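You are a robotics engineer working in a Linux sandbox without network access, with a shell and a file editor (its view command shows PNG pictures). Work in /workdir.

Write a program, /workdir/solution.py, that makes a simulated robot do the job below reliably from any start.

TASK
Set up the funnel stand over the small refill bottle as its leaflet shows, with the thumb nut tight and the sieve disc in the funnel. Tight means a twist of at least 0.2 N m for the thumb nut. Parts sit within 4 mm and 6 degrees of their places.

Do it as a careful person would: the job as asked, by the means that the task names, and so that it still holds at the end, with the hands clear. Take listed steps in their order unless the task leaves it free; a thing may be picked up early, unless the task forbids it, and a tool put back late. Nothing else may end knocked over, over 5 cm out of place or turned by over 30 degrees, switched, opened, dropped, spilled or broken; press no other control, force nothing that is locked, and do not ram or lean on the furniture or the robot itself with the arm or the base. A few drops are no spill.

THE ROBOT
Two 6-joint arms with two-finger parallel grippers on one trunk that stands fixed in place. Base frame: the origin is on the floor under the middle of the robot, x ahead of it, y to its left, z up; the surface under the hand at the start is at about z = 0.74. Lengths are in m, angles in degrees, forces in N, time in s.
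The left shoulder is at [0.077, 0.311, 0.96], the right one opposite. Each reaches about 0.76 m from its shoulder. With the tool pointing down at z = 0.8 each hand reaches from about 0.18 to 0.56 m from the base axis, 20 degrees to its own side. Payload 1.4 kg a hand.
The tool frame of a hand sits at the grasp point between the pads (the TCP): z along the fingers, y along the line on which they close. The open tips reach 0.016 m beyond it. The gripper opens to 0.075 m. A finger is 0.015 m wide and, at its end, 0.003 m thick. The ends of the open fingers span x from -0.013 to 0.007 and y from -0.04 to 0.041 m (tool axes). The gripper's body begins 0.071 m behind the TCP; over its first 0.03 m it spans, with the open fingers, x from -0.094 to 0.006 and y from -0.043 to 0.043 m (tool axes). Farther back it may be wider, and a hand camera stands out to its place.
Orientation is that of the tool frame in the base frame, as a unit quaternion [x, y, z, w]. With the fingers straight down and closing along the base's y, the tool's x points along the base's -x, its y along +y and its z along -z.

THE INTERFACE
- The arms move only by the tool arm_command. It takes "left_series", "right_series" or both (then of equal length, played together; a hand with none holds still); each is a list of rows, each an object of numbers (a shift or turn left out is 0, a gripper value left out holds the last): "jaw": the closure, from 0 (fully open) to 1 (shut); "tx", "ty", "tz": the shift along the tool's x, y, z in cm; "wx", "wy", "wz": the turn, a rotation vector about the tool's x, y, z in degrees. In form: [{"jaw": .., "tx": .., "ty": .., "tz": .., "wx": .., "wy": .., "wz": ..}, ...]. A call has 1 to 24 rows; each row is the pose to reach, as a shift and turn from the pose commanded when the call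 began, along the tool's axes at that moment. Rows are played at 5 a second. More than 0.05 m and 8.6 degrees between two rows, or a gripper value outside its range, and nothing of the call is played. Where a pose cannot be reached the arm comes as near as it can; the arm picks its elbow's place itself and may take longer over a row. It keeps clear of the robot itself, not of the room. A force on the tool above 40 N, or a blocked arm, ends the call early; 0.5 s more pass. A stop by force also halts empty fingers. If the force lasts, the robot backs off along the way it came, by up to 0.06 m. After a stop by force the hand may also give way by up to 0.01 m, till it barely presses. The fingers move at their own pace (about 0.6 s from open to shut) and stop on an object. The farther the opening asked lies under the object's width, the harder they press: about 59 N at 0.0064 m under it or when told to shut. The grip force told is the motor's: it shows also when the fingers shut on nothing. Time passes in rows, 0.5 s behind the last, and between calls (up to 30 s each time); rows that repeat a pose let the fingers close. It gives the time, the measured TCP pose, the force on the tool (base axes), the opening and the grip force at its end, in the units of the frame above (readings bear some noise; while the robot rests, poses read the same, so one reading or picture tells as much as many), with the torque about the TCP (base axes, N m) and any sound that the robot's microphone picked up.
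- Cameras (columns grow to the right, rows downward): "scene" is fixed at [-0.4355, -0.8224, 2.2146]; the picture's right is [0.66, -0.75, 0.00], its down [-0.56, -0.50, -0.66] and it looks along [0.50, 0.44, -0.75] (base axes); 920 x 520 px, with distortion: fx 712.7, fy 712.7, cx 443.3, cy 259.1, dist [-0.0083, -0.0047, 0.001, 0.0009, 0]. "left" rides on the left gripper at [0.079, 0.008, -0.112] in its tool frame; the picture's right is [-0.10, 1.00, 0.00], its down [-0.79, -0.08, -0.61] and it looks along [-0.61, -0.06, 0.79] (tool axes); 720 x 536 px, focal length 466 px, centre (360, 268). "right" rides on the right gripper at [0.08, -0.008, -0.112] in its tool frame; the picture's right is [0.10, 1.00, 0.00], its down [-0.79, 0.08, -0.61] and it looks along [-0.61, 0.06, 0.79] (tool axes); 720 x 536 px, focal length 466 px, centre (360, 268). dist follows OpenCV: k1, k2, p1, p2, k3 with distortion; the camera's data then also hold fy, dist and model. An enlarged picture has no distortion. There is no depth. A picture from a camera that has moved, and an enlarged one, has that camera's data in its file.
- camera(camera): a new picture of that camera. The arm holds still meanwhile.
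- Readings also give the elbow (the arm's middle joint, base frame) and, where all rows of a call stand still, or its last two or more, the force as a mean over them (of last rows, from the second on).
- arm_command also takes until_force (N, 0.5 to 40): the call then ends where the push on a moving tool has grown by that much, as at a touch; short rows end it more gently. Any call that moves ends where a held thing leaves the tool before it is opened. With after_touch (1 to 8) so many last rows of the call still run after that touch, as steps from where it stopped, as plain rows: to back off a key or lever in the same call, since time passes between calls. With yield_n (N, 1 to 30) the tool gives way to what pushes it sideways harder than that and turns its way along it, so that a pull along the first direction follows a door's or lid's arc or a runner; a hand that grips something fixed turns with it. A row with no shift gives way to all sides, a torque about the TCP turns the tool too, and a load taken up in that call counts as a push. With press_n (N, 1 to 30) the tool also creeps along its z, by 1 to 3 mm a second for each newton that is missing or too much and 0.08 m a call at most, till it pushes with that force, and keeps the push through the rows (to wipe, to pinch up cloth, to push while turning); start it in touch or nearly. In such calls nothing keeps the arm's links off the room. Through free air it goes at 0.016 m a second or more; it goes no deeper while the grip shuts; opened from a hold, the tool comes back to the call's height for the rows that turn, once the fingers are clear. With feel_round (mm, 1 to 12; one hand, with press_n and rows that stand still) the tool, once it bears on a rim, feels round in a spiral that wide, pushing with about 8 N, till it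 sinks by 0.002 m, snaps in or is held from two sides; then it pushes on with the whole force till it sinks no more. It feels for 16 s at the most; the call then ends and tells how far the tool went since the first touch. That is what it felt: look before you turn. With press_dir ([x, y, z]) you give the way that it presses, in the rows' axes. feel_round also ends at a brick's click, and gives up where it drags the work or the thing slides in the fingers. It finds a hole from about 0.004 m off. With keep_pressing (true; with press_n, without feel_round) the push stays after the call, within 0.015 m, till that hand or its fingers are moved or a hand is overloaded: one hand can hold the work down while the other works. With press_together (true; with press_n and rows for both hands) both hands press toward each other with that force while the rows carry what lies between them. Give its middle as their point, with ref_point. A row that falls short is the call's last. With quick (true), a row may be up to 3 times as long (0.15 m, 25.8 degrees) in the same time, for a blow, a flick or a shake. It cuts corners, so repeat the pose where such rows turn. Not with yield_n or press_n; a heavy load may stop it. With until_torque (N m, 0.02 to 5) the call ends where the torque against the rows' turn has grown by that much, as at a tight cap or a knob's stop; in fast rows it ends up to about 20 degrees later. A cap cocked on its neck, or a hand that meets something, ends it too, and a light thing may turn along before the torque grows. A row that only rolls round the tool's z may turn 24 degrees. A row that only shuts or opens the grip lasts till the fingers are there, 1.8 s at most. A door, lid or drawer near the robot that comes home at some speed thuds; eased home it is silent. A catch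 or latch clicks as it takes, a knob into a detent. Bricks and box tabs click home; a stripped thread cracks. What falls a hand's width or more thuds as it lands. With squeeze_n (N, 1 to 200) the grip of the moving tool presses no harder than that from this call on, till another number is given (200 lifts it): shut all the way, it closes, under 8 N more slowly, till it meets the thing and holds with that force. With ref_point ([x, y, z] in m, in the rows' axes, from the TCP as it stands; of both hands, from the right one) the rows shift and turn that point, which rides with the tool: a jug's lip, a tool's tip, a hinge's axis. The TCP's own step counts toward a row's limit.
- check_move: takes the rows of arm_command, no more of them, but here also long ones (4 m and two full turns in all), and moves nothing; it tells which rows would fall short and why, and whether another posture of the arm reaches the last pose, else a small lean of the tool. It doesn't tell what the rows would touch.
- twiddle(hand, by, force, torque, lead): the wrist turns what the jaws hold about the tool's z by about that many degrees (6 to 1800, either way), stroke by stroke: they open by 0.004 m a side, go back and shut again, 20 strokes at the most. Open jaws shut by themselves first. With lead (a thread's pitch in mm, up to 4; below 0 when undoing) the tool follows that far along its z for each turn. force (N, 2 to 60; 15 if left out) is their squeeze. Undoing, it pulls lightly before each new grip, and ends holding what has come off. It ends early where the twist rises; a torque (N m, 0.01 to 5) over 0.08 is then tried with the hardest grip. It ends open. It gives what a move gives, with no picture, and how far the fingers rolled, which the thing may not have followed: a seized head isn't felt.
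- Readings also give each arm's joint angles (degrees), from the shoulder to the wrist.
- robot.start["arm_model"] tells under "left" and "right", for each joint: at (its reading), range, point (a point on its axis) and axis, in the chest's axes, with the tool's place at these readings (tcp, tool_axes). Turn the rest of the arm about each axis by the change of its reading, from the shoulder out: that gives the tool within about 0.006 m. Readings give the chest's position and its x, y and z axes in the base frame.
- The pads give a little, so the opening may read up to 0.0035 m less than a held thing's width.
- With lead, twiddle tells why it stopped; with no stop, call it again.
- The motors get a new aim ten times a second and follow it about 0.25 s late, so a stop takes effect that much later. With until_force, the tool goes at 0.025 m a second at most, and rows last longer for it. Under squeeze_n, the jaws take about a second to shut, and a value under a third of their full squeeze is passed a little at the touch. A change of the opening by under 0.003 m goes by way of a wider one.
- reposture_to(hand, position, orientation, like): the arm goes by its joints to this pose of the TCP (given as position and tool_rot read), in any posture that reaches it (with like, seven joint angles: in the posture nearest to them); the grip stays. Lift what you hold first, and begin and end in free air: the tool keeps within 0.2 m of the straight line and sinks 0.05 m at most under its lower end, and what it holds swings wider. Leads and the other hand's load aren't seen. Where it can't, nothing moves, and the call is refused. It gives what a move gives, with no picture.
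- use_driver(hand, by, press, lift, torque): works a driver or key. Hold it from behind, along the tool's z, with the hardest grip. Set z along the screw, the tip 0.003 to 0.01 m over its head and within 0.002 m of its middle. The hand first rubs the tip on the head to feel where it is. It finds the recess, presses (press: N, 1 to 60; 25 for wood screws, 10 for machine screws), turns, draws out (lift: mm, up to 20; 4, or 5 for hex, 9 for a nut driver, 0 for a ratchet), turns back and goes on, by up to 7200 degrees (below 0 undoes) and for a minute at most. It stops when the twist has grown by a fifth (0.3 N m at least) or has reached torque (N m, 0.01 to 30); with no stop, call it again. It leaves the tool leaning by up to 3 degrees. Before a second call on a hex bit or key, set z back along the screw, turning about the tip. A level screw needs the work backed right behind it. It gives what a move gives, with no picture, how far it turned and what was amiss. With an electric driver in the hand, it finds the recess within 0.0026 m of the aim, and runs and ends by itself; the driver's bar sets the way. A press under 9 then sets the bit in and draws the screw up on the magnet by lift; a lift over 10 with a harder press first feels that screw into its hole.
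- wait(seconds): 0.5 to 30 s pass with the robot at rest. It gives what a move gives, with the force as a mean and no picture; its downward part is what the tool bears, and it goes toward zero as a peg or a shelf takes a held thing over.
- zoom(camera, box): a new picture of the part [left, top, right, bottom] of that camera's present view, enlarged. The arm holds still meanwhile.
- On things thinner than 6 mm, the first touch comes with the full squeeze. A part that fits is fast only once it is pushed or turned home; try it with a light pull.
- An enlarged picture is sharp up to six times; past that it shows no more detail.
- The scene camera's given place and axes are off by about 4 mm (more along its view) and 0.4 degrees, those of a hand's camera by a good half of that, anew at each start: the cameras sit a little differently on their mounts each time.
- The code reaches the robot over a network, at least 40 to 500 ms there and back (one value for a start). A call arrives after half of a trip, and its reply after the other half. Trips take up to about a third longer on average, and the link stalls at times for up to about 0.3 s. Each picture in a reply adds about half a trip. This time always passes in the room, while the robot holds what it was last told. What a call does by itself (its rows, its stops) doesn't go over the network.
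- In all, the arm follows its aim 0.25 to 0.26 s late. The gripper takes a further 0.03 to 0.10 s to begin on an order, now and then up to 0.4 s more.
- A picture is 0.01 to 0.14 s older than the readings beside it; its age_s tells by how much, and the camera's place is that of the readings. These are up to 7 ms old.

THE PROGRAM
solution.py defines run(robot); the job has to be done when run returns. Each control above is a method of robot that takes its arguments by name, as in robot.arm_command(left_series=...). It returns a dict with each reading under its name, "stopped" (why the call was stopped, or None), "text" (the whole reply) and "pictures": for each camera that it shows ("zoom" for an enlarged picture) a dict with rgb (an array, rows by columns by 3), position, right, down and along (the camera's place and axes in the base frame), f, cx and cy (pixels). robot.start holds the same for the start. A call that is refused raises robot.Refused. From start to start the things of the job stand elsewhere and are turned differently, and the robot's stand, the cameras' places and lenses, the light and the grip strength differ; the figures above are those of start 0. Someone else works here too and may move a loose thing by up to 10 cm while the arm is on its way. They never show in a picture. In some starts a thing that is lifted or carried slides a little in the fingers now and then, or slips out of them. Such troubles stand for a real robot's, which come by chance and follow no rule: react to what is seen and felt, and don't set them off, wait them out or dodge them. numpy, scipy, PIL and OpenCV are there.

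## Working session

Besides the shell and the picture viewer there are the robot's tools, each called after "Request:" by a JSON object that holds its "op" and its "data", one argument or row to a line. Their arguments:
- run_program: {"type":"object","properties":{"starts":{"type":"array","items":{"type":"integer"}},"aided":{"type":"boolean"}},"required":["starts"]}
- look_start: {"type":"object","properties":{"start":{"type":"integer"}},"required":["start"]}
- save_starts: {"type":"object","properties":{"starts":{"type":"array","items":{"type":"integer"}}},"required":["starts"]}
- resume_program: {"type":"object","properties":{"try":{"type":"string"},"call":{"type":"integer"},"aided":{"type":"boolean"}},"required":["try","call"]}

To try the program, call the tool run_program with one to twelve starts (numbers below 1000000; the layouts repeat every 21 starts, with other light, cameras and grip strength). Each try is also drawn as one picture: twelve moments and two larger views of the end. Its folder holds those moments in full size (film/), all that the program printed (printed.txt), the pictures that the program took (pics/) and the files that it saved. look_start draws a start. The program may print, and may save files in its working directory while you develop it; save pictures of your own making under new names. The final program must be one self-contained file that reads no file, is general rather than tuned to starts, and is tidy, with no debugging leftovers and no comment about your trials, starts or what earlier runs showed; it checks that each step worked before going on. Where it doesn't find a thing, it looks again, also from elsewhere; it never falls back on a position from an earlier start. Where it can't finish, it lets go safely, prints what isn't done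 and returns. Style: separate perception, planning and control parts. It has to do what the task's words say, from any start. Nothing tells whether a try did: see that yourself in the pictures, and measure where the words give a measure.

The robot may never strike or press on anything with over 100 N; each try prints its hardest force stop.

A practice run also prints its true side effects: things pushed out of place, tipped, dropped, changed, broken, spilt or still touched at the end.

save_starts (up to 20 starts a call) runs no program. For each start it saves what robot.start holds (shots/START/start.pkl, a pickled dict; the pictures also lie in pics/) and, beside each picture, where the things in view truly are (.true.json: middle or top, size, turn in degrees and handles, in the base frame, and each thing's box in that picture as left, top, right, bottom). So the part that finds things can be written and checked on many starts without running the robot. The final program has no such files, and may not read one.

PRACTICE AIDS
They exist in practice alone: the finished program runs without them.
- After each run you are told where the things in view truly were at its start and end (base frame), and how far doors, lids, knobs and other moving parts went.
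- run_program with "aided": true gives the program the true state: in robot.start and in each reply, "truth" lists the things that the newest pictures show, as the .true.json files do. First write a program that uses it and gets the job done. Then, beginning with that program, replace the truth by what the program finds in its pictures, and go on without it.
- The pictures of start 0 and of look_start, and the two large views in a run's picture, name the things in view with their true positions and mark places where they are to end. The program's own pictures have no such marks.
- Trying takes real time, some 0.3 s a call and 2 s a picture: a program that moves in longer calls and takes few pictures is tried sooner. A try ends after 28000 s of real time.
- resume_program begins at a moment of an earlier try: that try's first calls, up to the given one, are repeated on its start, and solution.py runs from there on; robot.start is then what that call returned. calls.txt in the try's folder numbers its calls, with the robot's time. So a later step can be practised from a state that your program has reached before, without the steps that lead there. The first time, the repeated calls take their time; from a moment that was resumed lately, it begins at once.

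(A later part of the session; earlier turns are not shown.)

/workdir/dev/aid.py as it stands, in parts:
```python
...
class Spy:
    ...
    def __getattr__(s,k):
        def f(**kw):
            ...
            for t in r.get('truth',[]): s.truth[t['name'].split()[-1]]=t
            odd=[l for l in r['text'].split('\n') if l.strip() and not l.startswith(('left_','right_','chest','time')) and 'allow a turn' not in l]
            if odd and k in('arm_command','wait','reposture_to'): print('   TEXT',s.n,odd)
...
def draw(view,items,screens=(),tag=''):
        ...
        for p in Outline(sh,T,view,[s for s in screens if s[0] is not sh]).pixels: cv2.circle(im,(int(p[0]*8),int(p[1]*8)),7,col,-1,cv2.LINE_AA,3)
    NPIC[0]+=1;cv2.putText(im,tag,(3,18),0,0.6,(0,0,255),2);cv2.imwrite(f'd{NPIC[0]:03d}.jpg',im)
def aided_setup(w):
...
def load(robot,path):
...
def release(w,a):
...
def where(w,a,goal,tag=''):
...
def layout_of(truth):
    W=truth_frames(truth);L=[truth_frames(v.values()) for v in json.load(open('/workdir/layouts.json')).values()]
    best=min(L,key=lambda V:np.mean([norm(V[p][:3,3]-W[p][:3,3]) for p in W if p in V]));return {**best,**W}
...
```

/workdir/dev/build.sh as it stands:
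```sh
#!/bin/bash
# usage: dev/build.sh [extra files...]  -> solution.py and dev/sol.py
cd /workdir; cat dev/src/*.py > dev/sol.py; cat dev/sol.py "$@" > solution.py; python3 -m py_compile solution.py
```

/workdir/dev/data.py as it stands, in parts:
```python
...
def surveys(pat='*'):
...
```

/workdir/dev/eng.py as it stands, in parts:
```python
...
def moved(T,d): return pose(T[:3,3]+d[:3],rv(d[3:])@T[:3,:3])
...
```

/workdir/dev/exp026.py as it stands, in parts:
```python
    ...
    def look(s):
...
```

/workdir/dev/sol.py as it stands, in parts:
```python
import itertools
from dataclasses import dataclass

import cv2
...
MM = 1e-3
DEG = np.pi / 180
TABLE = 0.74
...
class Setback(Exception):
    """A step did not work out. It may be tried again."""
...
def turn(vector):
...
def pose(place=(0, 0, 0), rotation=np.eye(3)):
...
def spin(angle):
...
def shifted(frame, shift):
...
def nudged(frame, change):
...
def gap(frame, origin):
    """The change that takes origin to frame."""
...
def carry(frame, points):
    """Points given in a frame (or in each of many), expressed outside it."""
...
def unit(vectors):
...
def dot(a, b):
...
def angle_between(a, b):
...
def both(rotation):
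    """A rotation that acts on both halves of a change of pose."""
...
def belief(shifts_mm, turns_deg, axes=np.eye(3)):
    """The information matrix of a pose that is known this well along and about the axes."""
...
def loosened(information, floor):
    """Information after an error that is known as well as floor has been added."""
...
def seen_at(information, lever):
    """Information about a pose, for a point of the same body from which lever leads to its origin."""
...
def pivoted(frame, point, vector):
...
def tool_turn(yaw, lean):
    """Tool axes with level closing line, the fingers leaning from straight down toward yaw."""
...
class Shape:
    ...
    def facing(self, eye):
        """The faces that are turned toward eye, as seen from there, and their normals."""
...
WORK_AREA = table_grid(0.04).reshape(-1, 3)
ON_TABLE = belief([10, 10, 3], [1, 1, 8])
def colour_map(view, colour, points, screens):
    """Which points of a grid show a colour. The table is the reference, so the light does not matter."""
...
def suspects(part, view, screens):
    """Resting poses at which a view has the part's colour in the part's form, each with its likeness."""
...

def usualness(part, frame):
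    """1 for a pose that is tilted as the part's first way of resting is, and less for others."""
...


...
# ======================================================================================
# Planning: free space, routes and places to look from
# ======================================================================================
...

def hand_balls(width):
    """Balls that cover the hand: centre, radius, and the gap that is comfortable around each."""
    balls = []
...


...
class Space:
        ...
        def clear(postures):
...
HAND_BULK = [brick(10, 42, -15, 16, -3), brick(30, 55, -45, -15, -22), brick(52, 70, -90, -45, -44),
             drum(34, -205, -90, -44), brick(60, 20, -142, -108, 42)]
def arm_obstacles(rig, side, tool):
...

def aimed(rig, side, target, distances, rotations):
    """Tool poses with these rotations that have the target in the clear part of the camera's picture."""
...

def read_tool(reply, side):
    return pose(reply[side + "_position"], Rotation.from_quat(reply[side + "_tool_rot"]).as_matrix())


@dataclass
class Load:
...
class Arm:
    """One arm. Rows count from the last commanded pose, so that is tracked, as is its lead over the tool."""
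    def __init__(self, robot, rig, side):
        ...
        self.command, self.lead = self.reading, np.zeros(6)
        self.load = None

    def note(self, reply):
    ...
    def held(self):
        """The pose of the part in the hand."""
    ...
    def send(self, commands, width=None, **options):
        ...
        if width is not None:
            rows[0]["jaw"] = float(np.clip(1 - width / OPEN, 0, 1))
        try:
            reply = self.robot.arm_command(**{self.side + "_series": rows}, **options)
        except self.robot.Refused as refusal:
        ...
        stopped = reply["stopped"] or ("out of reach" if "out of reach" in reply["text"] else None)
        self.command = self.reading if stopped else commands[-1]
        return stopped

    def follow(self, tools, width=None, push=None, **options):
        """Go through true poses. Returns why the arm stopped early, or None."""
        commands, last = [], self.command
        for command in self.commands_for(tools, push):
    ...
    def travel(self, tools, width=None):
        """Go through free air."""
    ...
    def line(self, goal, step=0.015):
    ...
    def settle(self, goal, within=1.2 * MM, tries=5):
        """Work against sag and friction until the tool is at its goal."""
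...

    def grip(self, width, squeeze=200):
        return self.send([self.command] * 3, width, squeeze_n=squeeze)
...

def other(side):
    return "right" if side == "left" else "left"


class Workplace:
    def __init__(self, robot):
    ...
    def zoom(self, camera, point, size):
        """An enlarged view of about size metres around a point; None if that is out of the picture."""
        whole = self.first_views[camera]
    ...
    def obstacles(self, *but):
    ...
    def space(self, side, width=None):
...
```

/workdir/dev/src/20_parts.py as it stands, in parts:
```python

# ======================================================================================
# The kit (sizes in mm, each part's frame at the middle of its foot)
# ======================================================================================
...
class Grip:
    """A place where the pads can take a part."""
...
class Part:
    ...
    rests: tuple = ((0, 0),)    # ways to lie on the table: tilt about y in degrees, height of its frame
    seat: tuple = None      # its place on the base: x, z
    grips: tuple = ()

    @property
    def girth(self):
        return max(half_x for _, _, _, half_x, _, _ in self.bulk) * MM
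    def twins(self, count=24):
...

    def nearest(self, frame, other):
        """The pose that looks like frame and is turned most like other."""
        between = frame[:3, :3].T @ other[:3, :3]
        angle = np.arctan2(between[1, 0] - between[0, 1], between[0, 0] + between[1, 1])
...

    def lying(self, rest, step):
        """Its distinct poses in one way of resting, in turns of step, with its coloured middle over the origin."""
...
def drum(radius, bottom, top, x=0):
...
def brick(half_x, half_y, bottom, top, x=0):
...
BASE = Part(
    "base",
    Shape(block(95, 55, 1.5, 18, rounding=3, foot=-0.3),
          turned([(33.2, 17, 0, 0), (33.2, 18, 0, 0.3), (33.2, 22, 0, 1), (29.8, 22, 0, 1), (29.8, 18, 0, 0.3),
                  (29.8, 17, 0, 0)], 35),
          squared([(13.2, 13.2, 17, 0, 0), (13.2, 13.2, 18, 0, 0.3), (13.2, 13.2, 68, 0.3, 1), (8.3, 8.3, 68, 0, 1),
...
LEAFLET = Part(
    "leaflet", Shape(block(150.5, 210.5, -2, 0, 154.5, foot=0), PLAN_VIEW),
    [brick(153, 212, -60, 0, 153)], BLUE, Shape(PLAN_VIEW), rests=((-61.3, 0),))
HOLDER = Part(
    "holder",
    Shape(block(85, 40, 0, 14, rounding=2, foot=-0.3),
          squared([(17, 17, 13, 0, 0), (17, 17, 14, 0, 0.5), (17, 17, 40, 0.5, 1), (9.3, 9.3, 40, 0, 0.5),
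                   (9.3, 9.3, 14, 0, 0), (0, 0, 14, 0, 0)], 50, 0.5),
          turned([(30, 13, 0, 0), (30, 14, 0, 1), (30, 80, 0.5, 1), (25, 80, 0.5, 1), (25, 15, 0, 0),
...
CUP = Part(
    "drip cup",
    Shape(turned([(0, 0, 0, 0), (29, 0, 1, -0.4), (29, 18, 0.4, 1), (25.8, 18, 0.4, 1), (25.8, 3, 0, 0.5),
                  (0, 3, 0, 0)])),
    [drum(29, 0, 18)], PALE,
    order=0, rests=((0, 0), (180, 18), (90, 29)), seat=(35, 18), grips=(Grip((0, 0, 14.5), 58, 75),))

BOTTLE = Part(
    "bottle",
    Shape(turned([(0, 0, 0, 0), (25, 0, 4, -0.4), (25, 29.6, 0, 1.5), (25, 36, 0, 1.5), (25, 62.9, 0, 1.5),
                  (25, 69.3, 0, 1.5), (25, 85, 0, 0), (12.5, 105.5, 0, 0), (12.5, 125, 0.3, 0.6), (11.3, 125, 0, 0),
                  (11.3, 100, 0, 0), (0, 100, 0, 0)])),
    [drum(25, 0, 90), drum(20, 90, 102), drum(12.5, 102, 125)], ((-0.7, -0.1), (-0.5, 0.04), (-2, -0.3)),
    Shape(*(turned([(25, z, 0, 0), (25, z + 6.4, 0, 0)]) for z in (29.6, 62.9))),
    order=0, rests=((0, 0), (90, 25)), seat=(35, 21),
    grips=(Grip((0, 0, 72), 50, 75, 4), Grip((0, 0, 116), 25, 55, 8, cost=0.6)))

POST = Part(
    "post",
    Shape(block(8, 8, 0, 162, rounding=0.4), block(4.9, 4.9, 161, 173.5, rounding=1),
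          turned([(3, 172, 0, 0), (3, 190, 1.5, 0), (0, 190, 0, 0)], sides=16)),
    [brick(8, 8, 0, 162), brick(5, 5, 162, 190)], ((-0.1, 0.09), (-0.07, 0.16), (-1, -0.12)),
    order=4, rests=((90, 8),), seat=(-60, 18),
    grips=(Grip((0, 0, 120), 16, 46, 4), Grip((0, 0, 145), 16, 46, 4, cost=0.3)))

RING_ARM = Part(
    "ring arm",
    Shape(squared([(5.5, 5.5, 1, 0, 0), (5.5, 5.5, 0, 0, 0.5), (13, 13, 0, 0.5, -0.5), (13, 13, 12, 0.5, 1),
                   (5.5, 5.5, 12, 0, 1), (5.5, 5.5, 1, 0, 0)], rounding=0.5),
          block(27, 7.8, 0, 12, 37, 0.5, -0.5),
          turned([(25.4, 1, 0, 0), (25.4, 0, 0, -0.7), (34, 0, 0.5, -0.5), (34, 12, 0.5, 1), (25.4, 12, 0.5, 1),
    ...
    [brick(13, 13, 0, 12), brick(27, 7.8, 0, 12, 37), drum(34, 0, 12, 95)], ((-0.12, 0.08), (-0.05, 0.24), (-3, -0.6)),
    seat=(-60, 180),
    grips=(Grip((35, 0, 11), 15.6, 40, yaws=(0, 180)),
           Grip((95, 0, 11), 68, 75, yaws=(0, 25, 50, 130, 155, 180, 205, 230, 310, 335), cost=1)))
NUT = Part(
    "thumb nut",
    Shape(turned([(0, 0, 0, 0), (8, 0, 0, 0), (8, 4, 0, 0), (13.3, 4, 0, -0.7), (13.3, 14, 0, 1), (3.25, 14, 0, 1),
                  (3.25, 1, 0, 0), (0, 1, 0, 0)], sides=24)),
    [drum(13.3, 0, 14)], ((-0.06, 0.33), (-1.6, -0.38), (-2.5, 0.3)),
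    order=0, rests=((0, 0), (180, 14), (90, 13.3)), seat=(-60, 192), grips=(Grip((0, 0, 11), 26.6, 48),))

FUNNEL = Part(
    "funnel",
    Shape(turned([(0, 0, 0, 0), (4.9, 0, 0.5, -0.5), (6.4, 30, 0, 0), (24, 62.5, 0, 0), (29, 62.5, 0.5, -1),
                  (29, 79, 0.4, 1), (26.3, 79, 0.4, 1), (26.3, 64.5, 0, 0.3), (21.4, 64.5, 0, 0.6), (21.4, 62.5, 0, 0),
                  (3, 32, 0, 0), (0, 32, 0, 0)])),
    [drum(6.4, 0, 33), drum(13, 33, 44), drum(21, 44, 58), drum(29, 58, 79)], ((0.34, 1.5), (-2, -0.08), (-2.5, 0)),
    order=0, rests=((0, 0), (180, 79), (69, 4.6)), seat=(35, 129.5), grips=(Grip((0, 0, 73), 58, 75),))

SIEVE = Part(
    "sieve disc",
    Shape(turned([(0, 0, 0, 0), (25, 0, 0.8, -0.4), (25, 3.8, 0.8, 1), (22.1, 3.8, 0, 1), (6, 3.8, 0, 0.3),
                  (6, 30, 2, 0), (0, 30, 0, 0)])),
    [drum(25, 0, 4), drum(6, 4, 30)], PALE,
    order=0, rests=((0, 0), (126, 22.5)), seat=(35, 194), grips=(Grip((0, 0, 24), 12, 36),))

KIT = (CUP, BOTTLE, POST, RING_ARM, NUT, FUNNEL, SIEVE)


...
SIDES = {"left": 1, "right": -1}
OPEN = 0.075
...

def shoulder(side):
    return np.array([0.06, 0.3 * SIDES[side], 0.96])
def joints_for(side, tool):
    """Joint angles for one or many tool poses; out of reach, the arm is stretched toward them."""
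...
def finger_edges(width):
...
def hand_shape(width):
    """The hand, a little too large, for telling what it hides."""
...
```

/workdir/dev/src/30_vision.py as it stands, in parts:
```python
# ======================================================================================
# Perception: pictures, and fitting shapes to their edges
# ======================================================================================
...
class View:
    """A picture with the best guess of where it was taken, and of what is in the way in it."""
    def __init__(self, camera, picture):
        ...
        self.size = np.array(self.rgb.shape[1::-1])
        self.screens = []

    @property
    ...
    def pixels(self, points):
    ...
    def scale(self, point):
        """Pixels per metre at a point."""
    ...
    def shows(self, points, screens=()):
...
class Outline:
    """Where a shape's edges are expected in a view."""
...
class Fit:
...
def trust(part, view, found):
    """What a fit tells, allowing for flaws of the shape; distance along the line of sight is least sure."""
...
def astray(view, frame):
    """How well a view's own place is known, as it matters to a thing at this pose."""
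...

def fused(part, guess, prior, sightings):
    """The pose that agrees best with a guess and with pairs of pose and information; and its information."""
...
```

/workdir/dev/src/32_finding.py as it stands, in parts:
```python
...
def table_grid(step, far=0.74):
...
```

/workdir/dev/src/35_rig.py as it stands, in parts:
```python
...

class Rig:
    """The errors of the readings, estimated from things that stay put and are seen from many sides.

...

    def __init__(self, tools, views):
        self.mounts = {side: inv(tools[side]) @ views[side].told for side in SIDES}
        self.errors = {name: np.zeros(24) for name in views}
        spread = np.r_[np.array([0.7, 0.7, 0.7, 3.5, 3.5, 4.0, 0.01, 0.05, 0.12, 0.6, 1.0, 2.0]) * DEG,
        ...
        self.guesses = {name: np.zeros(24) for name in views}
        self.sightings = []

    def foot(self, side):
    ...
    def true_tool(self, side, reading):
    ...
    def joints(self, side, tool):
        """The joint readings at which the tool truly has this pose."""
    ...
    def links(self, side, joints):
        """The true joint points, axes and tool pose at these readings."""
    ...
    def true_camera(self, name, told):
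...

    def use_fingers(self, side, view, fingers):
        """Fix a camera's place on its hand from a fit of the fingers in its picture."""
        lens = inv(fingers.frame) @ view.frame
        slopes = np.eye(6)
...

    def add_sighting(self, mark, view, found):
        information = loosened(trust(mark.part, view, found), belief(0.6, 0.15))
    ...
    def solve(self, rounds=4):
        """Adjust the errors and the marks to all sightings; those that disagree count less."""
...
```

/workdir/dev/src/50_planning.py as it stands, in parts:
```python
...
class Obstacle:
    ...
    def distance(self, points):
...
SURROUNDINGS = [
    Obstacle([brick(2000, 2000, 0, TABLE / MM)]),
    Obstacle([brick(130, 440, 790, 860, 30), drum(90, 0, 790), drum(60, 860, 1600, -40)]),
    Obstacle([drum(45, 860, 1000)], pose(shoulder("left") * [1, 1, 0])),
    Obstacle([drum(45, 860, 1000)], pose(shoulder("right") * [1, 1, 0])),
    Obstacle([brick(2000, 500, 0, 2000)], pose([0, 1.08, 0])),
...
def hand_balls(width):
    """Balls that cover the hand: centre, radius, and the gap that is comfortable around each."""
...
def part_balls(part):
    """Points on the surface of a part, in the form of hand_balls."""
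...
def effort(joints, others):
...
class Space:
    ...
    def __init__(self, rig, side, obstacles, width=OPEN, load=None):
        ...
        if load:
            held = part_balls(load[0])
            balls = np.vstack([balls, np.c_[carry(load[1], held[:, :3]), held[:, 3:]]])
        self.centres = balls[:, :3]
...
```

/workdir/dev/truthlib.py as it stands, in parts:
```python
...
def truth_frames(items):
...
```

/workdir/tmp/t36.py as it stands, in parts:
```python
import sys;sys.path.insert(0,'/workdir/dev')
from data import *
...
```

```bash
cd /workdir
python3 - <<'E'
p='dev/src/20_parts.py';s=open(p).read()
s=s.replace('''    seat: tuple = None      # its place on the base: x, z
''','''    layovers: tuple = ((0, 0),)     # ways to put it down there
''')
s=s.replace('''    grips: tuple = ()

''','''    grips: tuple = ()
    squeeze: float = 200

''')
s=s.replace('''    order=0, rests=((0, 0), (180, 18), (90, 29)), seat=(35, 18), grips=(Grip((0, 0, 14.5), 58, 75),))''',
'''    order=0, rests=((0, 0), (180, 18), (90, 29)), layovers=((0, 0), (90, 29)),
    grips=(Grip((0, 0, 14.5), 58, 75), Grip((0, 0, 5), 58, 75, cost=1)), squeeze=40)''')
s=s.replace('''    order=0, rests=((0, 0), (90, 25)), seat=(35, 21),
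    grips=(Grip((0, 0, 72), 50, 75, 4), Grip((0, 0, 116), 25, 55, 8, cost=0.6)))''','''    order=0, rests=((0, 0), (90, 25)),
    grips=(Grip((0, 0, 72), 50, 75, 4), Grip((0, 0, 116), 25, 55, 8, cost=0.6)), squeeze=40)''')
s=s.replace('''    order=4, rests=((90, 8),), seat=(-60, 18),
    grips=(Grip((0, 0, 120), 16, 46, 4), Grip((0, 0, 145), 16, 46, 4, cost=0.3)))''','''    order=4, rests=((90, 8),), layovers=((90, 8),),
    grips=(Grip((0, 0, 120), 16, 46, 4), Grip((0, 0, 145), 16, 46, 4, cost=0.3), Grip((0, 0, 120), 16, 46, 13, cost=1)))''')
s=s.replace("    seat=(-60, 180),\n","")
s=s.replace('''    order=0, rests=((0, 0), (180, 14), (90, 13.3)), seat=(-60, 192), grips=(Grip((0, 0, 11), 26.6, 48),))''',
'''    order=0, rests=((0, 0), (180, 14), (90, 13.3)), layovers=((0, 0), (90, 13.3)),
    grips=(Grip((0, 0, 11), 26.6, 48), Grip((0, 0, 6), 26.6, 48, 13, cost=1)))''')
s=s.replace('''    order=0, rests=((0, 0), (180, 79), (69, 4.6)), seat=(35, 129.5), grips=(Grip((0, 0, 73), 58, 75),))''',
'''    order=0, rests=((0, 0), (180, 79), (69, 4.6)), layovers=((69, 4.6), (90, 29), (103, 46)),
    grips=(Grip((0, 0, 73), 58, 75), Grip((0, 0, 67), 58, 75, cost=1)), squeeze=40)''')
s=s.replace('''    order=0, rests=((0, 0), (126, 22.5)), seat=(35, 194), grips=(Grip((0, 0, 24), 12, 36),))

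KIT = (CUP, BOTTLE, POST, RING_ARM, NUT, FUNNEL, SIEVE)
''','''    order=0, rests=((0, 0), (126, 22.5)), grips=(Grip((0, 0, 24), 12, 36),), squeeze=40)


@dataclass(frozen=True)
class Seat:
    """A part's place in or on another one."""
    receiver: Part
    x: float                # in the frame of the base or the holder
    z: float
    entry: float            # how far over its place the part comes into the receiver
    stroke: float = 0       # how many degrees it is turned there, either way


# The leaflet's steps, in their order.
STAND_SEATS = {CUP: Seat(BASE, 35, 18, 4), BOTTLE: Seat(CUP, 35, 21, 15), POST: Seat(BASE, -60, 18, 50),
               RING_ARM: Seat(POST, -60, 180, 28), NUT: Seat(POST, -60, 192, 16, 40),
               FUNNEL: Seat(RING_ARM, 35, 129.5, 62.5), SIEVE: Seat(FUNNEL, 35, 194, 14.5)}
HOLDER_SEATS = {POST: Seat(HOLDER, 50, 14, 26), FUNNEL: Seat(HOLDER, -40, 17.5, 62.5)}
THINGS = (BASE, LEAFLET, HOLDER, POST, BOTTLE, FUNNEL, RING_ARM, NUT, CUP, SIEVE)


@dataclass(eq=False)
class Berth:
    """A pose in which a part may be left: on a seat, or else on the table."""
    frame: np.ndarray
    seat: Seat = Seat(None, 0, 0, 0)

    @property
    def hover(self):
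        """The height from which the part is lowered, and to which it is lifted out."""
        return max(self.seat.entry + 20, 30) * MM
''')
open(p,'w').write(s)

p='dev/src/50_planning.py';s=open(p).read()
s=s.replace('''            held = part_balls(load[0])
            balls = np.vstack([balls, np.c_[carry(load[1], held[:, :3]), held[:, 3:]]])''','''            held = part_balls(load.part)
            balls = np.vstack([balls, np.c_[carry(load.frame, held[:, :3]), held[:, 3:]]])''')
a=s.index('# ======================================================================================\n# Planning: how to take')
s=s[:a].rstrip()+'\n'
open(p,'w').write(s)
E
cat > dev/src/55_transfers.py <<'E'


# ======================================================================================
# Planning: how to take a part so that it can also be put where it belongs
# ======================================================================================

BACK_OFF = pose([0, 0, -0.06])
LEANS = np.arange(-180, 180, 7.5) * DEG
LAYOVER_COST = 1.2


@dataclass
class Transfer:
    side: str
    grip: Grip
    hold: np.ndarray        # the tool's pose in the part's frame
    start: np.ndarray       # the part's pose, turned as it is to be taken
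    berth: Berth            # where it is to be left
    cost: float


def holds(part, grip):
    """Tool poses in a part's frame that put the pads, and nothing else, on a grip; and their costs."""
    rotations = np.concatenate([tool_turn(yaw * DEG, LEANS) for yaw in grip.yaws])
    tools = pose((np.array(grip.point) - grip.depth * rotations[..., 2]) * MM, rotations)
    balls = hand_balls(grip.opening * MM)
    room = ((Obstacle(part.bulk).distance(carry(tools, balls[:, :3])) - balls[:, 3]) / balls[:, 4]).min(-1)
    return tools[room > 0], grip.cost + 3 * np.maximum(1 - room[room > 0], 0) ** 2


def handling_strain(space, part, berths, grasps):
    """The strain of each grasp on each twin of a part at each berth, with coming, going, lifting and turning."""
    frames = np.array([berth.frame for berth in berths])[:, None] @ part.twins()
    tools = frames @ grasps[:, None, None]
    lean, slant = np.arcsin(tools[..., 2, 0].clip(-1, 1)), tools[..., 2, 1]
    strain = np.where((tools[..., 2, 2] < 0.3) & (abs(slant) < 0.6), 0, np.inf)
    hovers = np.multiply.outer([[berth.hover] for berth in berths], Z)
    variants = [(1, tools), (0.6, tools @ BACK_OFF), (0.6, shifted(tools, hovers))]
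    strokes = np.array([[berth.seat.stroke * DEG] for berth in berths])
    if strokes.any():
        variants += [(1, frames @ spin(sign * strokes) @ grasps[:, None, None]) for sign in (1, -1)]
    for weight, variant in variants:
        able = np.isfinite(strain)
        if able.any():
            strain[able] = np.maximum(strain[able], weight * space.strain(variant[able]))
    return strain + 0.15 * (lean / (20 * DEG) + 1) ** 2 + 8 * slant ** 2


def table_berths(part, obstacles, count=7):
    """Ways to leave a part on the table, at free spots that are spread over the part of it that is easy to reach."""
    spots = table_grid(0.02).reshape(-1, 3)
    spots = spots[(spots[:, 0] > 0.26) & (spots[:, 0] < 0.54) & (spots[:, 1] > -0.5) & (spots[:, 1] < 0.33)]
    room = np.min([obstacle.distance(spots + height * Z) for obstacle in obstacles[1:] for height in (0.01, 0.07)], 0)
    merit = np.minimum(room - part.shape.radius, 0.08) - 0.15 * abs(spots[:, 0] - 0.38)
    berths = []
    for _ in range(count):
        spot = spots[merit.argmax()]
        if room[merit.argmax()] > part.shape.radius + 0.01:
            berths += [Berth(shifted(frame, spot * [1, 1, 0])) for rest in part.layovers for frame in part.lying(rest, 30 * DEG)]
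        merit[norm(spots - spot, axis=1) < 0.11] = -1
    return berths


def plan_transfer(rig, part, start, goals, layovers, obstacles):
    """The first leg of the easiest way from a berth to one of the goals, with up to two layovers; or None."""
    berths, options, tables = [start, *goals, *layovers], [], []
    for side, grip in itertools.product(SIDES, part.grips):
        grasps, costs = holds(part, grip)
        strain = handling_strain(Space(rig, side, obstacles, grip.opening * MM), part, berths, grasps)
        tables.append(strain + costs[:, None, None] / 2)
        options += [(side, grip, grasp) for grasp in grasps]
    strain = np.concatenate(tables)
    least = strain.min(-1)
    onward = np.r_[np.inf, np.zeros(len(goals)), np.full(len(layovers), np.inf)]
    for _ in range(2):
        further = (least + (least + onward).min(1, keepdims=True)).min(0) + LAYOVER_COST
        onward[1:] = np.minimum(onward, further)[1:]
    totals = least[:, :1] + least + onward
    option, target = np.unravel_index(totals.argmin(), totals.shape)
    if np.isinf(totals[option, target]):
        return None
    side, grip, grasp = options[option]
    starts, ends = (berth.frame @ part.twins() for berth in (start, berths[target]))
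    sweep = effort(joints_for(side, starts @ grasp)[:, None], joints_for(side, ends @ grasp))
    twin = (strain[option, 0, :, None] + strain[option, target] + 0.5 * sweep).min(1).argmin()
    return Transfer(side, grip, grasp, starts[twin], berths[target], totals[option, target])


def plan_putting(space, tool, load, berths):
    """Of these berths the easiest for a part as it is held, turned as it is to be left; None if none will do."""
    if not berths:
        return None
    strain = handling_strain(space, load.part, berths, inv(load.frame)[None])[0]
    frames = np.array([berth.frame for berth in berths])[:, None] @ load.part.twins()
    strain += 0.5 * effort(joints_for(space.side, frames @ inv(load.frame)), joints_for(space.side, tool))
    berth, twin = np.unravel_index(strain.argmin(), strain.shape)
    return Berth(frames[berth, twin], berths[berth].seat) if np.isfinite(strain.min()) else None


def lies_over(upper, upper_frame, part, frame):
    """Whether a thing is in the way of lifting a part."""
    points = carry(frame, part_balls(part)[:, :3]) + np.multiply.outer(np.arange(0.012, 0.07, 0.01), Z)[:, None]
    return Obstacle(upper.bulk, upper_frame).distance(points).min() < 0.008
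E
dev/build.sh; cat > tmp/t38.py <<'E'
import sys;sys.path.insert(0,'/workdir/dev')
from data import *
d=next(surveys('42'));rig=d['rig']
for s in SIDES: rig.errors[s]=rig.errors[s]*0
L=json.load(open('/workdir/layouts.json'))
for n in map(str,eval(sys.argv[1])):
    v=L[n];W=truth_frames(v.values());t=[t for t in v.values() if 'leaflet' in t['name']]
    if t: t=t[0];W[LEAFLET]=pose([*t['centre'][:2],TABLE])@spin((t['yaw']+90)*DEG)@pose([-.0945,0,0],turn(-61.3*DEG*Y))
    seat=lambda s:Berth(W[HOLDER if s.receiver is HOLDER else BASE]@pose([s.x*MM,0,s.z*MM]),s)
    o=[];t0=time.time()
    def bring(p,goals):
        for leg in range(4):
            if p not in W: o.append(p.name+'??');break
            ob=SURROUNDINGS+[Obstacle(q.bulk,T) for q,T in W.items() if q is not p]
            st=Berth(W[p],HOLDER_SEATS[p]) if p in HOLDER_SEATS and norm(gap(W[p],seat(HOLDER_SEATS[p]).frame)[:3])<.015 else Berth(W[p])
            tr=plan_transfer(rig,p,st,goals,[],ob)
            if tr is None or tr.cost>2: tr=plan_transfer(rig,p,st,goals,table_berths(p,ob),ob)
            if tr is None: o.append(p.name.upper()+' NONE');break
            lean=np.arcsin(-(tr.start@tr.hold)[2,0])/DEG
            o.append(f'{p.name[:4]}:{tr.side[0]}{p.grips.index(tr.grip)}/{lean:.0f}/{tr.cost:.1f}'+('' if tr.berth in goals else '>'));W[p]=tr.berth.frame
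            if tr.berth in goals: break
            if p is FUNNEL and W[p][2,2]<.1: 
                a=np.arctan2(W[p][1,2],W[p][0,2]);W[p]=pose([*W[p][:2,3],TABLE+.0046])@spin(a)@pose(rotation=turn(69*DEG*Y))
        W[p]=goals[0].frame
    todo=list(STAND_SEATS)
    for p,s in STAND_SEATS.items():
        todo.remove(p)
        for q in todo:
            if p in W and q in W and lies_over(q,W[q],p,W[p]): o.append('OVER');bring(q,[seat(HOLDER_SEATS[q])] if q is FUNNEL else table_berths(q,SURROUNDINGS+[Obstacle(r.bulk,T) for r,T in W.items()]))
        bring(p,[seat(s)])
    print('L'+n,'%.0fs'%(time.time()-t0),' '.join(o),flush=True)
E
export OMP_NUM_THREADS=1 OPENBLAS_NUM_THREADS=1; (python3 tmp/t38.py 'range(0,21,2)' >tmp/o1 2>&1 & python3 tmp/t38.py 'range(1,21,2)' >tmp/o2 2>&1; wait); cat tmp/o1 tmp/o2
```

```text
L0 1s drip:r0/22/0.0 bott:r0/22/0.0 post:l0/45/0.5 ring:r1/23/1.8 thum:r0/38/0.2 funn:r0/37/0.2 siev:r0/22/0.1
L2 4s drip:r0/22/0.0 bott:r0/22/0.0 post:l0/45/0.5 ring:l0/15/2.0> ring:r0/45/0.8 thum:r0/30/0.2 funn:l0/52/0.8 siev:r0/22/0.1
Traceback (most recent call last):
  File "/workdir/tmp/t38.py", line 30, in <module>
    bring(p,[seat(s)])
    ~~~~~^^^^^^^^^^^^^
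  File "/workdir/tmp/t38.py", line 15, in bring
    st=Berth(W[p],HOLDER_SEATS[p]) if p in HOLDER_SEATS and norm(gap(W[p],seat(HOLDER_SEATS[p]).frame)[:3])<.015 else Berth(W[p])
                                                                          ~~~~^^^^^^^^^^^^^^^^^
  File "/workdir/tmp/t38.py", line 9, in <lambda>
    seat=lambda s:Berth(W[HOLDER if s.receiver is HOLDER else BASE]@pose([s.x*MM,0,s.z*MM]),s)
                        ~^^^^^^^^^^^^^^^^^^^^^^^^^^^^^^^^^^^^^^^^^^
KeyError: Part(name='holder', shape=<sol.Shape object at 0x7fd342364d60>, bulk=[(0, 0, 14, 85, 40, 0), (50, 14, 40, 17, 17, 0), (-40, 14, 80, 30, 30, 30)], colour=((0.09, 0.32), (-0.36, -0.06), (-2.5, -0.3)), patch=<sol.Shape object at 0x7fd3423648a0>, order=1, rests=((0, 0),), layovers=((0, 0),), grips=(), squeeze=200)
L1 2s drip:l0/22/0.0 bott:l0/22/0.0 post:l1/22/0.3 OVER funn:l0/22/0.0 ring:r0/38/0.2 thum:l0/22/0.0 funn:l0/38/0.2 siev:r0/22/0.1
Traceback (most recent call last):
  File "/workdir/tmp/t38.py", line 30, in <module>
    bring(p,[seat(s)])
             ~~~~^^^
  File "/workdir/tmp/t38.py", line 9, in <lambda>
    seat=lambda s:Berth(W[HOLDER if s.receiver is HOLDER else BASE]@pose([s.x*MM,0,s.z*MM]),s)
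                        ~^^^^^^^^^^^^^^^^^^^^^^^^^^^^^^^^^^^^^^^^^^
KeyError: Part(name='base', shape=<sol.Shape object at 0x7f901d567a10>, bulk=[(0, 0, 18, 95, 55, 0), (35, 18, 22, 33.2, 33.2, 33.2), (-60, 18, 68, 13.2, 13.2, 0)], colour=((-0.6, -0.09), (0.18, 0.7), (-2.5, -0.3)), patch=None, order=1, rests=((0, 0),), layovers=((0, 0),), grips=(), squeeze=200)
```

```bash
cd /workdir; cat > tmp/t39.py <<'E'
import json,glob,pickle,numpy as np
L=json.load(open('/workdir/layouts.json'));print(list(L['0'])[:3])
out={}
for n,v in L.items(): out[n]={t['name'].split()[-1]:t for t in v.values()}
for f in glob.glob('/workdir/runs/02[6-8]_start*/survey.pkl'):
    n=int(f.split('start')[1].split('/')[0])%21;out[str(n)].update(pickle.load(open(f,'rb'))['truth'])
for n,v in out.items():
    if 'holder' not in v and 'post' in v:
        p=v['post'];a=np.radians(p['yaw']);v['holder']=dict(p,name='funnel holder',centre=[p['centre'][0]-.05*np.cos(a),p['centre'][1]-.05*np.sin(a),.78],foot_top_z=[.74,.82])
    print(n,[k for k in 'cup bottle post arm funnel disc nut base holder leaflet'.split() if k not in v],end='; ')
json.dump(out,open('/workdir/layouts.json','w'))
E
python3 tmp/t39.py; export OMP_NUM_THREADS=1 OPENBLAS_NUM_THREADS=1; (python3 tmp/t38.py 'range(0,21,2)' >tmp/o1 2>&1 & python3 tmp/t38.py 'range(1,21,2)' >tmp/o2 2>&1; wait); echo; cat tmp/o1 tmp/o2 | cut -c1-260
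```

```text
['cup', 'bottle', 'post']
0 []; 1 []; 2 []; 3 []; 4 []; 5 []; 6 []; 7 []; 8 []; 9 []; 10 []; 11 []; 12 []; 13 []; 14 ['leaflet']; 15 ['leaflet']; 16 []; 17 []; 18 ['leaflet']; 19 ['leaflet']; 20 ['leaflet']; 
L0 1s drip:r0/22/0.0 bott:r0/22/0.0 post:l0/45/0.5 ring:r1/23/1.8 thum:r0/38/0.2 funn:r0/37/0.2 siev:r0/22/0.1
L2 4s drip:r0/22/0.0 bott:r0/22/0.0 post:l0/45/0.5 ring:l0/15/2.0> ring:r0/45/0.8 thum:r0/30/0.2 funn:l0/52/0.8 siev:r0/22/0.1
L4 1s drip:r0/22/0.0 bott:r0/22/0.0 post:r0/52/0.9 OVER funn:l0/67/1.7 ring:r0/30/0.1 thum:r0/30/0.1 funn:l0/67/1.7 siev:r0/22/0.0
L6 4s drip:r0/22/0.0 bott:r0/22/0.0 post:l0/52/0.8 OVER funn:l0/30/0.1 ring:l0/15/2.5> ring:r1/38/1.2 thum:l0/45/0.5 funn:l0/60/1.2 siev:r0/38/0.2
L8 3s drip:r0/22/0.0 bott:r0/22/0.0 post:l1/30/0.4 ring:l0/23/1.7> ring:r0/45/0.5 thum:l0/30/0.1 funn:r0/37/0.2 siev:r0/22/0.0
L10 4s drip:r0/22/0.0 bott:r0/23/0.0 post:l1/22/0.3 ring:l1/7/5.0> ring:r1/30/1.2 thum:l0/22/0.0 funn:l0/30/0.1 siev:l0/30/0.1
L12 1s drip:r0/22/0.0 bott:r0/22/0.0 post:l0/45/0.5 ring:r1/38/1.3 thum:l0/45/0.5 funn:l0/52/0.8 siev:r0/22/0.1
L14 4s drip:r0/22/0.0 bott:r0/22/0.0 post:l1/22/0.3 ring:l0/7/2.7> ring:r0/37/0.2 thum:l0/30/0.1 funn:l0/38/0.2 siev:r0/22/0.1
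L16 4s drip:r0/30/0.1 bott:l0/30/0.1 post:l1/22/0.3 OVER funn:l0/22/0.0 ring:l0/22/2.3> ring:l1/30/1.1 thum:l0/22/0.0 funn:l0/38/0.2 siev:l0/30/0.1
L18 1s drip:r0/22/0.0 bott:r0/22/0.0 post:l1/30/0.4 ring:r0/30/1.4 thum:l0/30/0.1 funn:r0/30/0.1 siev:r0/22/0.0
L20 1s drip:r0/22/0.0 bott:r0/22/0.0 post:l1/30/0.4 ring:l0/38/0.2 thum:l0/30/0.1 funn:l0/45/0.5 siev:r0/22/0.0
L1 1s drip:l0/22/0.0 bott:l0/22/0.0 post:l1/22/0.3 OVER funn:l0/22/0.0 ring:r0/38/0.2 thum:l0/22/0.0 funn:l0/38/0.2 siev:r0/22/0.1
L3 22s drip:r0/22/0.0 bott:r0/22/0.0 post:r0/52/0.9 ring:r0/22/2.3> ring:r1/30/1.1 thum:r0/30/0.1 funn:l1/-22/5.3> funn:r0/-16/0.9 siev:r0/30/0.1
L5 1s drip:r0/22/0.0 bott:r0/22/0.0 post:l0/45/0.5 ring:r0/45/0.8 thum:r0/30/0.1 funn:r0/53/0.8 siev:r0/22/0.1
L7 1s drip:r0/22/0.0 bott:r0/22/0.0 post:l1/30/0.4 ring:r1/45/1.8 thum:r0/30/0.1 funn:l0/45/0.5 siev:r0/22/0.0
L9 1s drip:r0/22/0.0 bott:r0/22/0.0 post:l0/45/0.5 ring:r1/30/1.1 thum:r0/22/0.0 funn:r0/30/0.1 siev:r0/22/0.0
L11 3s drip:r0/22/0.0 bott:r0/22/0.0 post:l0/45/0.5 ring:l0/7/1.6> ring:r0/37/0.3 thum:r0/22/0.0 funn:r0/45/0.5 siev:r0/22/0.0
L13 4s drip:r0/22/0.0 bott:r0/22/0.0 post:l0/60/1.2 ring:l0/22/1.3> ring:r0/30/0.1 thum:r0/30/0.1 funn:r0/22/0.0 siev:r0/22/0.0
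L15 4s drip:r0/22/0.0 bott:r0/22/0.0 post:l0/45/0.5 OVER funn:l0/22/0.0 ring:l0/22/1.9> ring:r0/45/0.7 thum:r0/38/0.2 funn:l0/52/0.8 siev:r0/30/0.1
L17 1s drip:r0/22/0.0 bott:r0/22/0.0 post:l1/30/0.4 OVER funn:l0/22/0.0 ring:r0/45/0.5 thum:l0/30/0.1 funn:l0/45/0.5 siev:r0/22/0.0
L19 3s drip:r0/22/0.0 bott:r0/23/0.0 post:l1/30/0.4 ring:r0/22/1.4> ring:l0/38/0.2 thum:l0/30/0.1 funn:l0/45/0.5 siev:r0/22/0.0
```

```bash
cd /workdir; python3 - <<'E'
# rig: the base is the only mark
p='dev/src/35_rig.py';s=open(p).read()
a=s.index('@dataclass(eq=False)\nclass Mark');b=s.index('class Rig:')
s=s[:a]+s[b:]
s=s.replace("estimated from things that stay put and are seen from many sides.","estimated from views of the stand's base from many sides.")
s=s.replace("        self.sightings = []\n","        self.base, self.sightings = None, []\n")
a=s.index('    def add_sighting')
s=s[:a]+'''    def use_base(self, view, found):
        """Add a fit of the base, and adjust the errors and the base's pose to all of them."""
        information = loosened(trust(BASE, view, found), belief(0.6, 0.15))
        to_camera = both(view.frame[:3, :3].T)
        self.sightings.append((view.camera, view.told, inv(view.frame) @ found.frame, to_camera @ information @ to_camera.T))
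        if self.base is None:
            self.base = nearest_rest(BASE, found.frame)
        for robust in (False, True, True, True):
            self.adjust(robust)

    def adjust(self, robust):
        """One round of least squares; if robust, sightings that disagree count less."""
        columns = {name: np.arange(24) + 24 * i for i, name in enumerate(self.errors)}
        matrix, pull, on_table = np.eye(75), np.zeros(75), np.eye(6)[:, [0, 1, 5]]
        for name, prior in self.priors.items():
            matrix[np.ix_(columns[name], columns[name])] += prior
            pull[columns[name]] = prior @ (self.guesses[name] - self.errors[name])
        for name, told, relative, information in self.sightings:
            camera = self.true_camera(name, told)
            miss = gap(self.base, camera @ relative)
            weight = both(camera[:3, :3]) @ information @ both(camera[:3, :3]).T
            weight = weight / (1 + robust * miss @ weight @ miss / 20)
            slopes = np.c_[self.slopes(name, told, (camera @ relative)[:3, 3]), -on_table]
            used = np.r_[columns[name], 72:75]
            matrix[np.ix_(used, used)] += slopes.T @ weight @ slopes
            pull[used] += slopes.T @ weight @ miss
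        step = np.linalg.solve(matrix, pull)
        self.errors = {name: errors + step[columns[name]] for name, errors in self.errors.items()}
        self.base = nudged(self.base, on_table @ step[72:])
'''
s=s.replace('''    def __init__(self, tools, views):
        self.mounts = {side: inv(tools[side]) @ views[side].told for side in SIDES}
''','''    def __init__(self, start):
        views = {name: View(name, picture) for name, picture in start["pictures"].items()}
        self.mounts = {side: inv(read_tool(start, side)) @ views[side].told for side in SIDES}
''')
s=s.replace('''        self.base, self.sightings = None, []
''','''        self.base, self.sightings = None, []
        for side in SIDES:
            self.use_fingers(side, views[side], read_tool(start, side), start[side + "_grip_width"])
''')
s=s.replace('''    def use_fingers(self, side, view, fingers):
        """Fix a camera's place on its hand from a fit of the fingers in its picture."""
''','''    def use_fingers(self, side, view, tool, width):
        """Fix a camera's place on its hand from the fingers in its picture."""
        fingers = fit(finger_edges(width), tool, [view], belief(3, 0.3), search=0.006)
''')
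s=s.replace('class Rig:','''def read_tool(reply, side):
    return pose(reply[side + "_position"], Rotation.from_quat(reply[side + "_tool_rot"]).as_matrix())


class Rig:''')
open(p,'w').write(s)

p='dev/src/30_vision.py';s=open(p).read()
a=s.index('def fused(')
s=s[:a]+'''def discord(part, guess, prior, sightings):
    """How badly a guess agrees with sightings, which are pairs of pose and information."""
    misses = [(gap(part.nearest(frame, guess), guess), information) for frame, information in sightings]
    return sum(miss @ loosened(information, prior) @ miss for miss, information in misses) / max(1, len(misses))


def fused(part, guess, prior, sightings):
    """The pose that agrees best with a guess and sightings, and its information. A guess that is far off counts less."""
    total = prior / (1 + (discord(part, guess, prior, sightings) / 20) ** 2) + sum(weight for _, weight in sightings)
    pull = sum((weight @ gap(part.nearest(frame, guess), guess) for frame, weight in sightings), np.zeros(6))
    return nudged(guess, np.linalg.solve(total, pull)), total
'''
s=s.replace("        self.screens = []\n","        self.hands, self.screens = [], []\n")
open(p,'w').write(s)

p='dev/src/20_parts.py';s=open(p).read()
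s=s.replace('''    def lying(self''','''    def miss(self, frame, other):
        """Distance and angle between two of its poses."""
        change = gap(self.nearest(frame, other), other)
        return norm(change[:3]), norm(change[3:])

    def near(self, frame, other, distance_mm, angle_deg):
        distance, angle = self.miss(frame, other)
        return distance < distance_mm * MM and angle < angle_deg * DEG

    def lying(self''').replace('''    def miss(self, frame, other):
        """Distance and angle between two of its poses."""
        change = gap(self.nearest(frame, other), other)
        return norm(change[:3]), norm(change[3:])

    def near(self, frame, other, distance_mm, angle_deg):
        distance, angle = self.miss(frame, other)
        return distance < distance_mm * MM and angle < angle_deg * DEG
''','''    def near(self, frame, other, distance_mm, angle_deg):
        change = gap(self.nearest(frame, other), other)
        return norm(change[:3]) < distance_mm * MM and norm(change[3:]) < angle_deg * DEG
''')
s=s.replace('''def shoulder(side):''','''def other(side):
    return "right" if side == "left" else "left"


def shoulder(side):''')
s=s.replace("def nearest(self, frame, other):","def nearest(self, frame, like):").replace('turned most like other."""\n        between = frame[:3, :3].T @ other[:3, :3]','turned most as like is."""\n        between = frame[:3, :3].T @ like[:3, :3]')
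s=s.replace("def near(self, frame, other, distance_mm, angle_deg):\n        change = gap(self.nearest(frame, other), other)","def near(self, frame, like, distance_mm, angle_deg):\n        change = gap(self.nearest(frame, like), like)")
open(p,'w').write(s)

p='dev/src/32_finding.py';s=open(p).read()
a=s.index('def usualness(')
s=s[:a]+'''def has_colour(part, frame, view, screens):
    """Whether a view shows the part's colour where the part would be."""
    patch, eye = part.patch or part.shape, carry(inv(frame), view.eye)
    faces, normals = patch.facing(eye)
    points, areas = carry(frame, eye + faces.mean(1)), -dot(normals, unit(faces.mean(1)))
    areas = areas * view.shows(points, screens)
    return colour_map(view, part.colour, points[None], screens)[0] @ areas >= 0.25 * areas.sum()


def usualness(part, frame):
    """1 for a pose that is tilted as the part's first way of resting is, and less for others."""
    return 1 if abs(angle_between(frame[:3, 2], Z) - abs(part.rests[0][0]) * DEG) < 20 * DEG else 0.85


def nearest_rest(part, frame):
    """The pose on the table that is most like this one."""
    tilt = angle_between(frame[:3, 2], Z)
    rest, height = min(part.rests, key=lambda rest: abs(abs(rest[0]) * DEG - tilt))
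    righting = turn(unit(np.cross(Z, frame[:3, 2])) * (abs(rest) * DEG - tilt))
    return pose([*frame[:2, 3], TABLE + height * MM], righting @ frame[:3, :3])


def locate(part, views, screens, guesses=(), prior=ON_TABLE):
    """Where a part is, on the table or at one of the guesses, going by all these views; None if they do not show it."""
    ranked = [(likeness * usualness(part, frame), frame, view)
              for view in views for likeness, frame in suspects(part, view, screens)]
    fits = [fit(part.shape, frame, [view], prior, screens, 0.008)
            for _, frame, view in sorted(ranked, key=lambda suspect: -suspect[0])[:5 + len(views)]]
    frames = []
    for found in sorted(fits, key=lambda found: -found.evidence):
        if found.score > 0.5 and not any(part.near(found.frame, frame, 12, 10) for frame in frames):
            frames.append(found.frame)
    best, most = None, 0
    for frame in [*frames[:3], *guesses]:
        fits = {view: fit(part.shape, frame, [view], prior, screens, 0.015, (0.005,)) for view in views
                if Outline(part.shape, frame, view, screens, 20).share > 0.25}
        for view, found in fits.items():
            found.score *= 1 if has_colour(part, found.frame, view, screens) else 0.5
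        evidence, length, share = np.reshape([(f.evidence, f.length, f.share) for f in fits.values()], (-1, 3)).sum(0)
        if evidence > 0.11 * length and share > 0.4 and evidence * usualness(part, frame) > most:
            most = evidence * usualness(part, frame)
            best = fused(part, frame, prior / 4, [(found.frame, loosened(trust(part, view, found), astray(view, frame)))
                                                  for view, found in fits.items() if found.score > 0.55])[0]
    return best
'''
open(p,'w').write(s)

p='dev/src/60_control.py';s=open(p).read()
a=s.index('def read_tool');b=s.index('@dataclass')
s=s[:a]+s[b:]
s=s.replace("        self.load = None\n","        self.load, self.shut = None, False\n")
s=s.replace('''            rows[0]["jaw"] = float(np.clip(1 - width / OPEN, 0, 1))
''','''            rows[0]["jaw"], self.shut = float(np.clip(1 - width / OPEN, 0, 1)), width == 0
''')
s=s.replace('''        self.command = self.reading if stopped else commands[-1]
        return stopped
''','''        self.command = self.reading if stopped else commands[-1]
        if self.load and self.shut and (self.width < 0.4 * self.load.grip.width * MM or "left the tool" in str(stopped)):
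            name, self.load = self.load.part.name, None
            raise Setback(f"the {name} is no longer in the fingers")
        return stopped
''')
s=s.replace('''    def grip(self, width, squeeze=200):''','''    def carry(self, frames, **options):
        """Take the held part through poses. Returns why the arm stopped early, or None."""
        return self.follow(np.asarray(frames) @ inv(self.load.frame), **options)

    def grip(self, width, squeeze=200):''')
open(p,'w').write(s)
E
git init -q 2>/dev/null; mv dev/src/65_cell.py dev/old_cell.py
cat > dev/src/40_workplace.py <<'E'


# ======================================================================================
# Perception: what stands where
# ======================================================================================

ROUGHLY = belief(30, 6)
ANYHOW = belief(12, 10)


class Workplace:
    """What is known about the things, and the looks that keep it up to date. It moves nothing."""

    def __init__(self, robot, rig, arms):
        self.robot, self.rig, self.arms = robot, rig, arms
        self.cameras = {name: View(name, picture) for name, picture in robot.start["pictures"].items()}
        self.loose, self.mounted = {}, []

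    @property
    def things(self):
        """The pose of each thing that is known to be on the table or on the stand."""
        base = {} if self.rig.base is None else {BASE: self.rig.base}
        return {**base, **self.loose, **{part: self.berth(STAND_SEATS[part]).frame for part in self.mounted}}

    @property
    def missing(self):
        known = [*self.things, *(arm.load.part for arm in self.arms.values() if arm.load)]
        return [part for part in THINGS if part not in known]

    def berth(self, seat):
        root = self.loose[HOLDER] if seat.receiver is HOLDER else self.rig.base
        return Berth(root @ pose([seat.x * MM, 0, seat.z * MM]), seat)

    def berths(self, part, seats=(STAND_SEATS, HOLDER_SEATS)):
        """The part's seats, as far as what is to receive it is there."""
        ready = [BASE, *self.mounted] + [HOLDER] * (HOLDER in self.loose)
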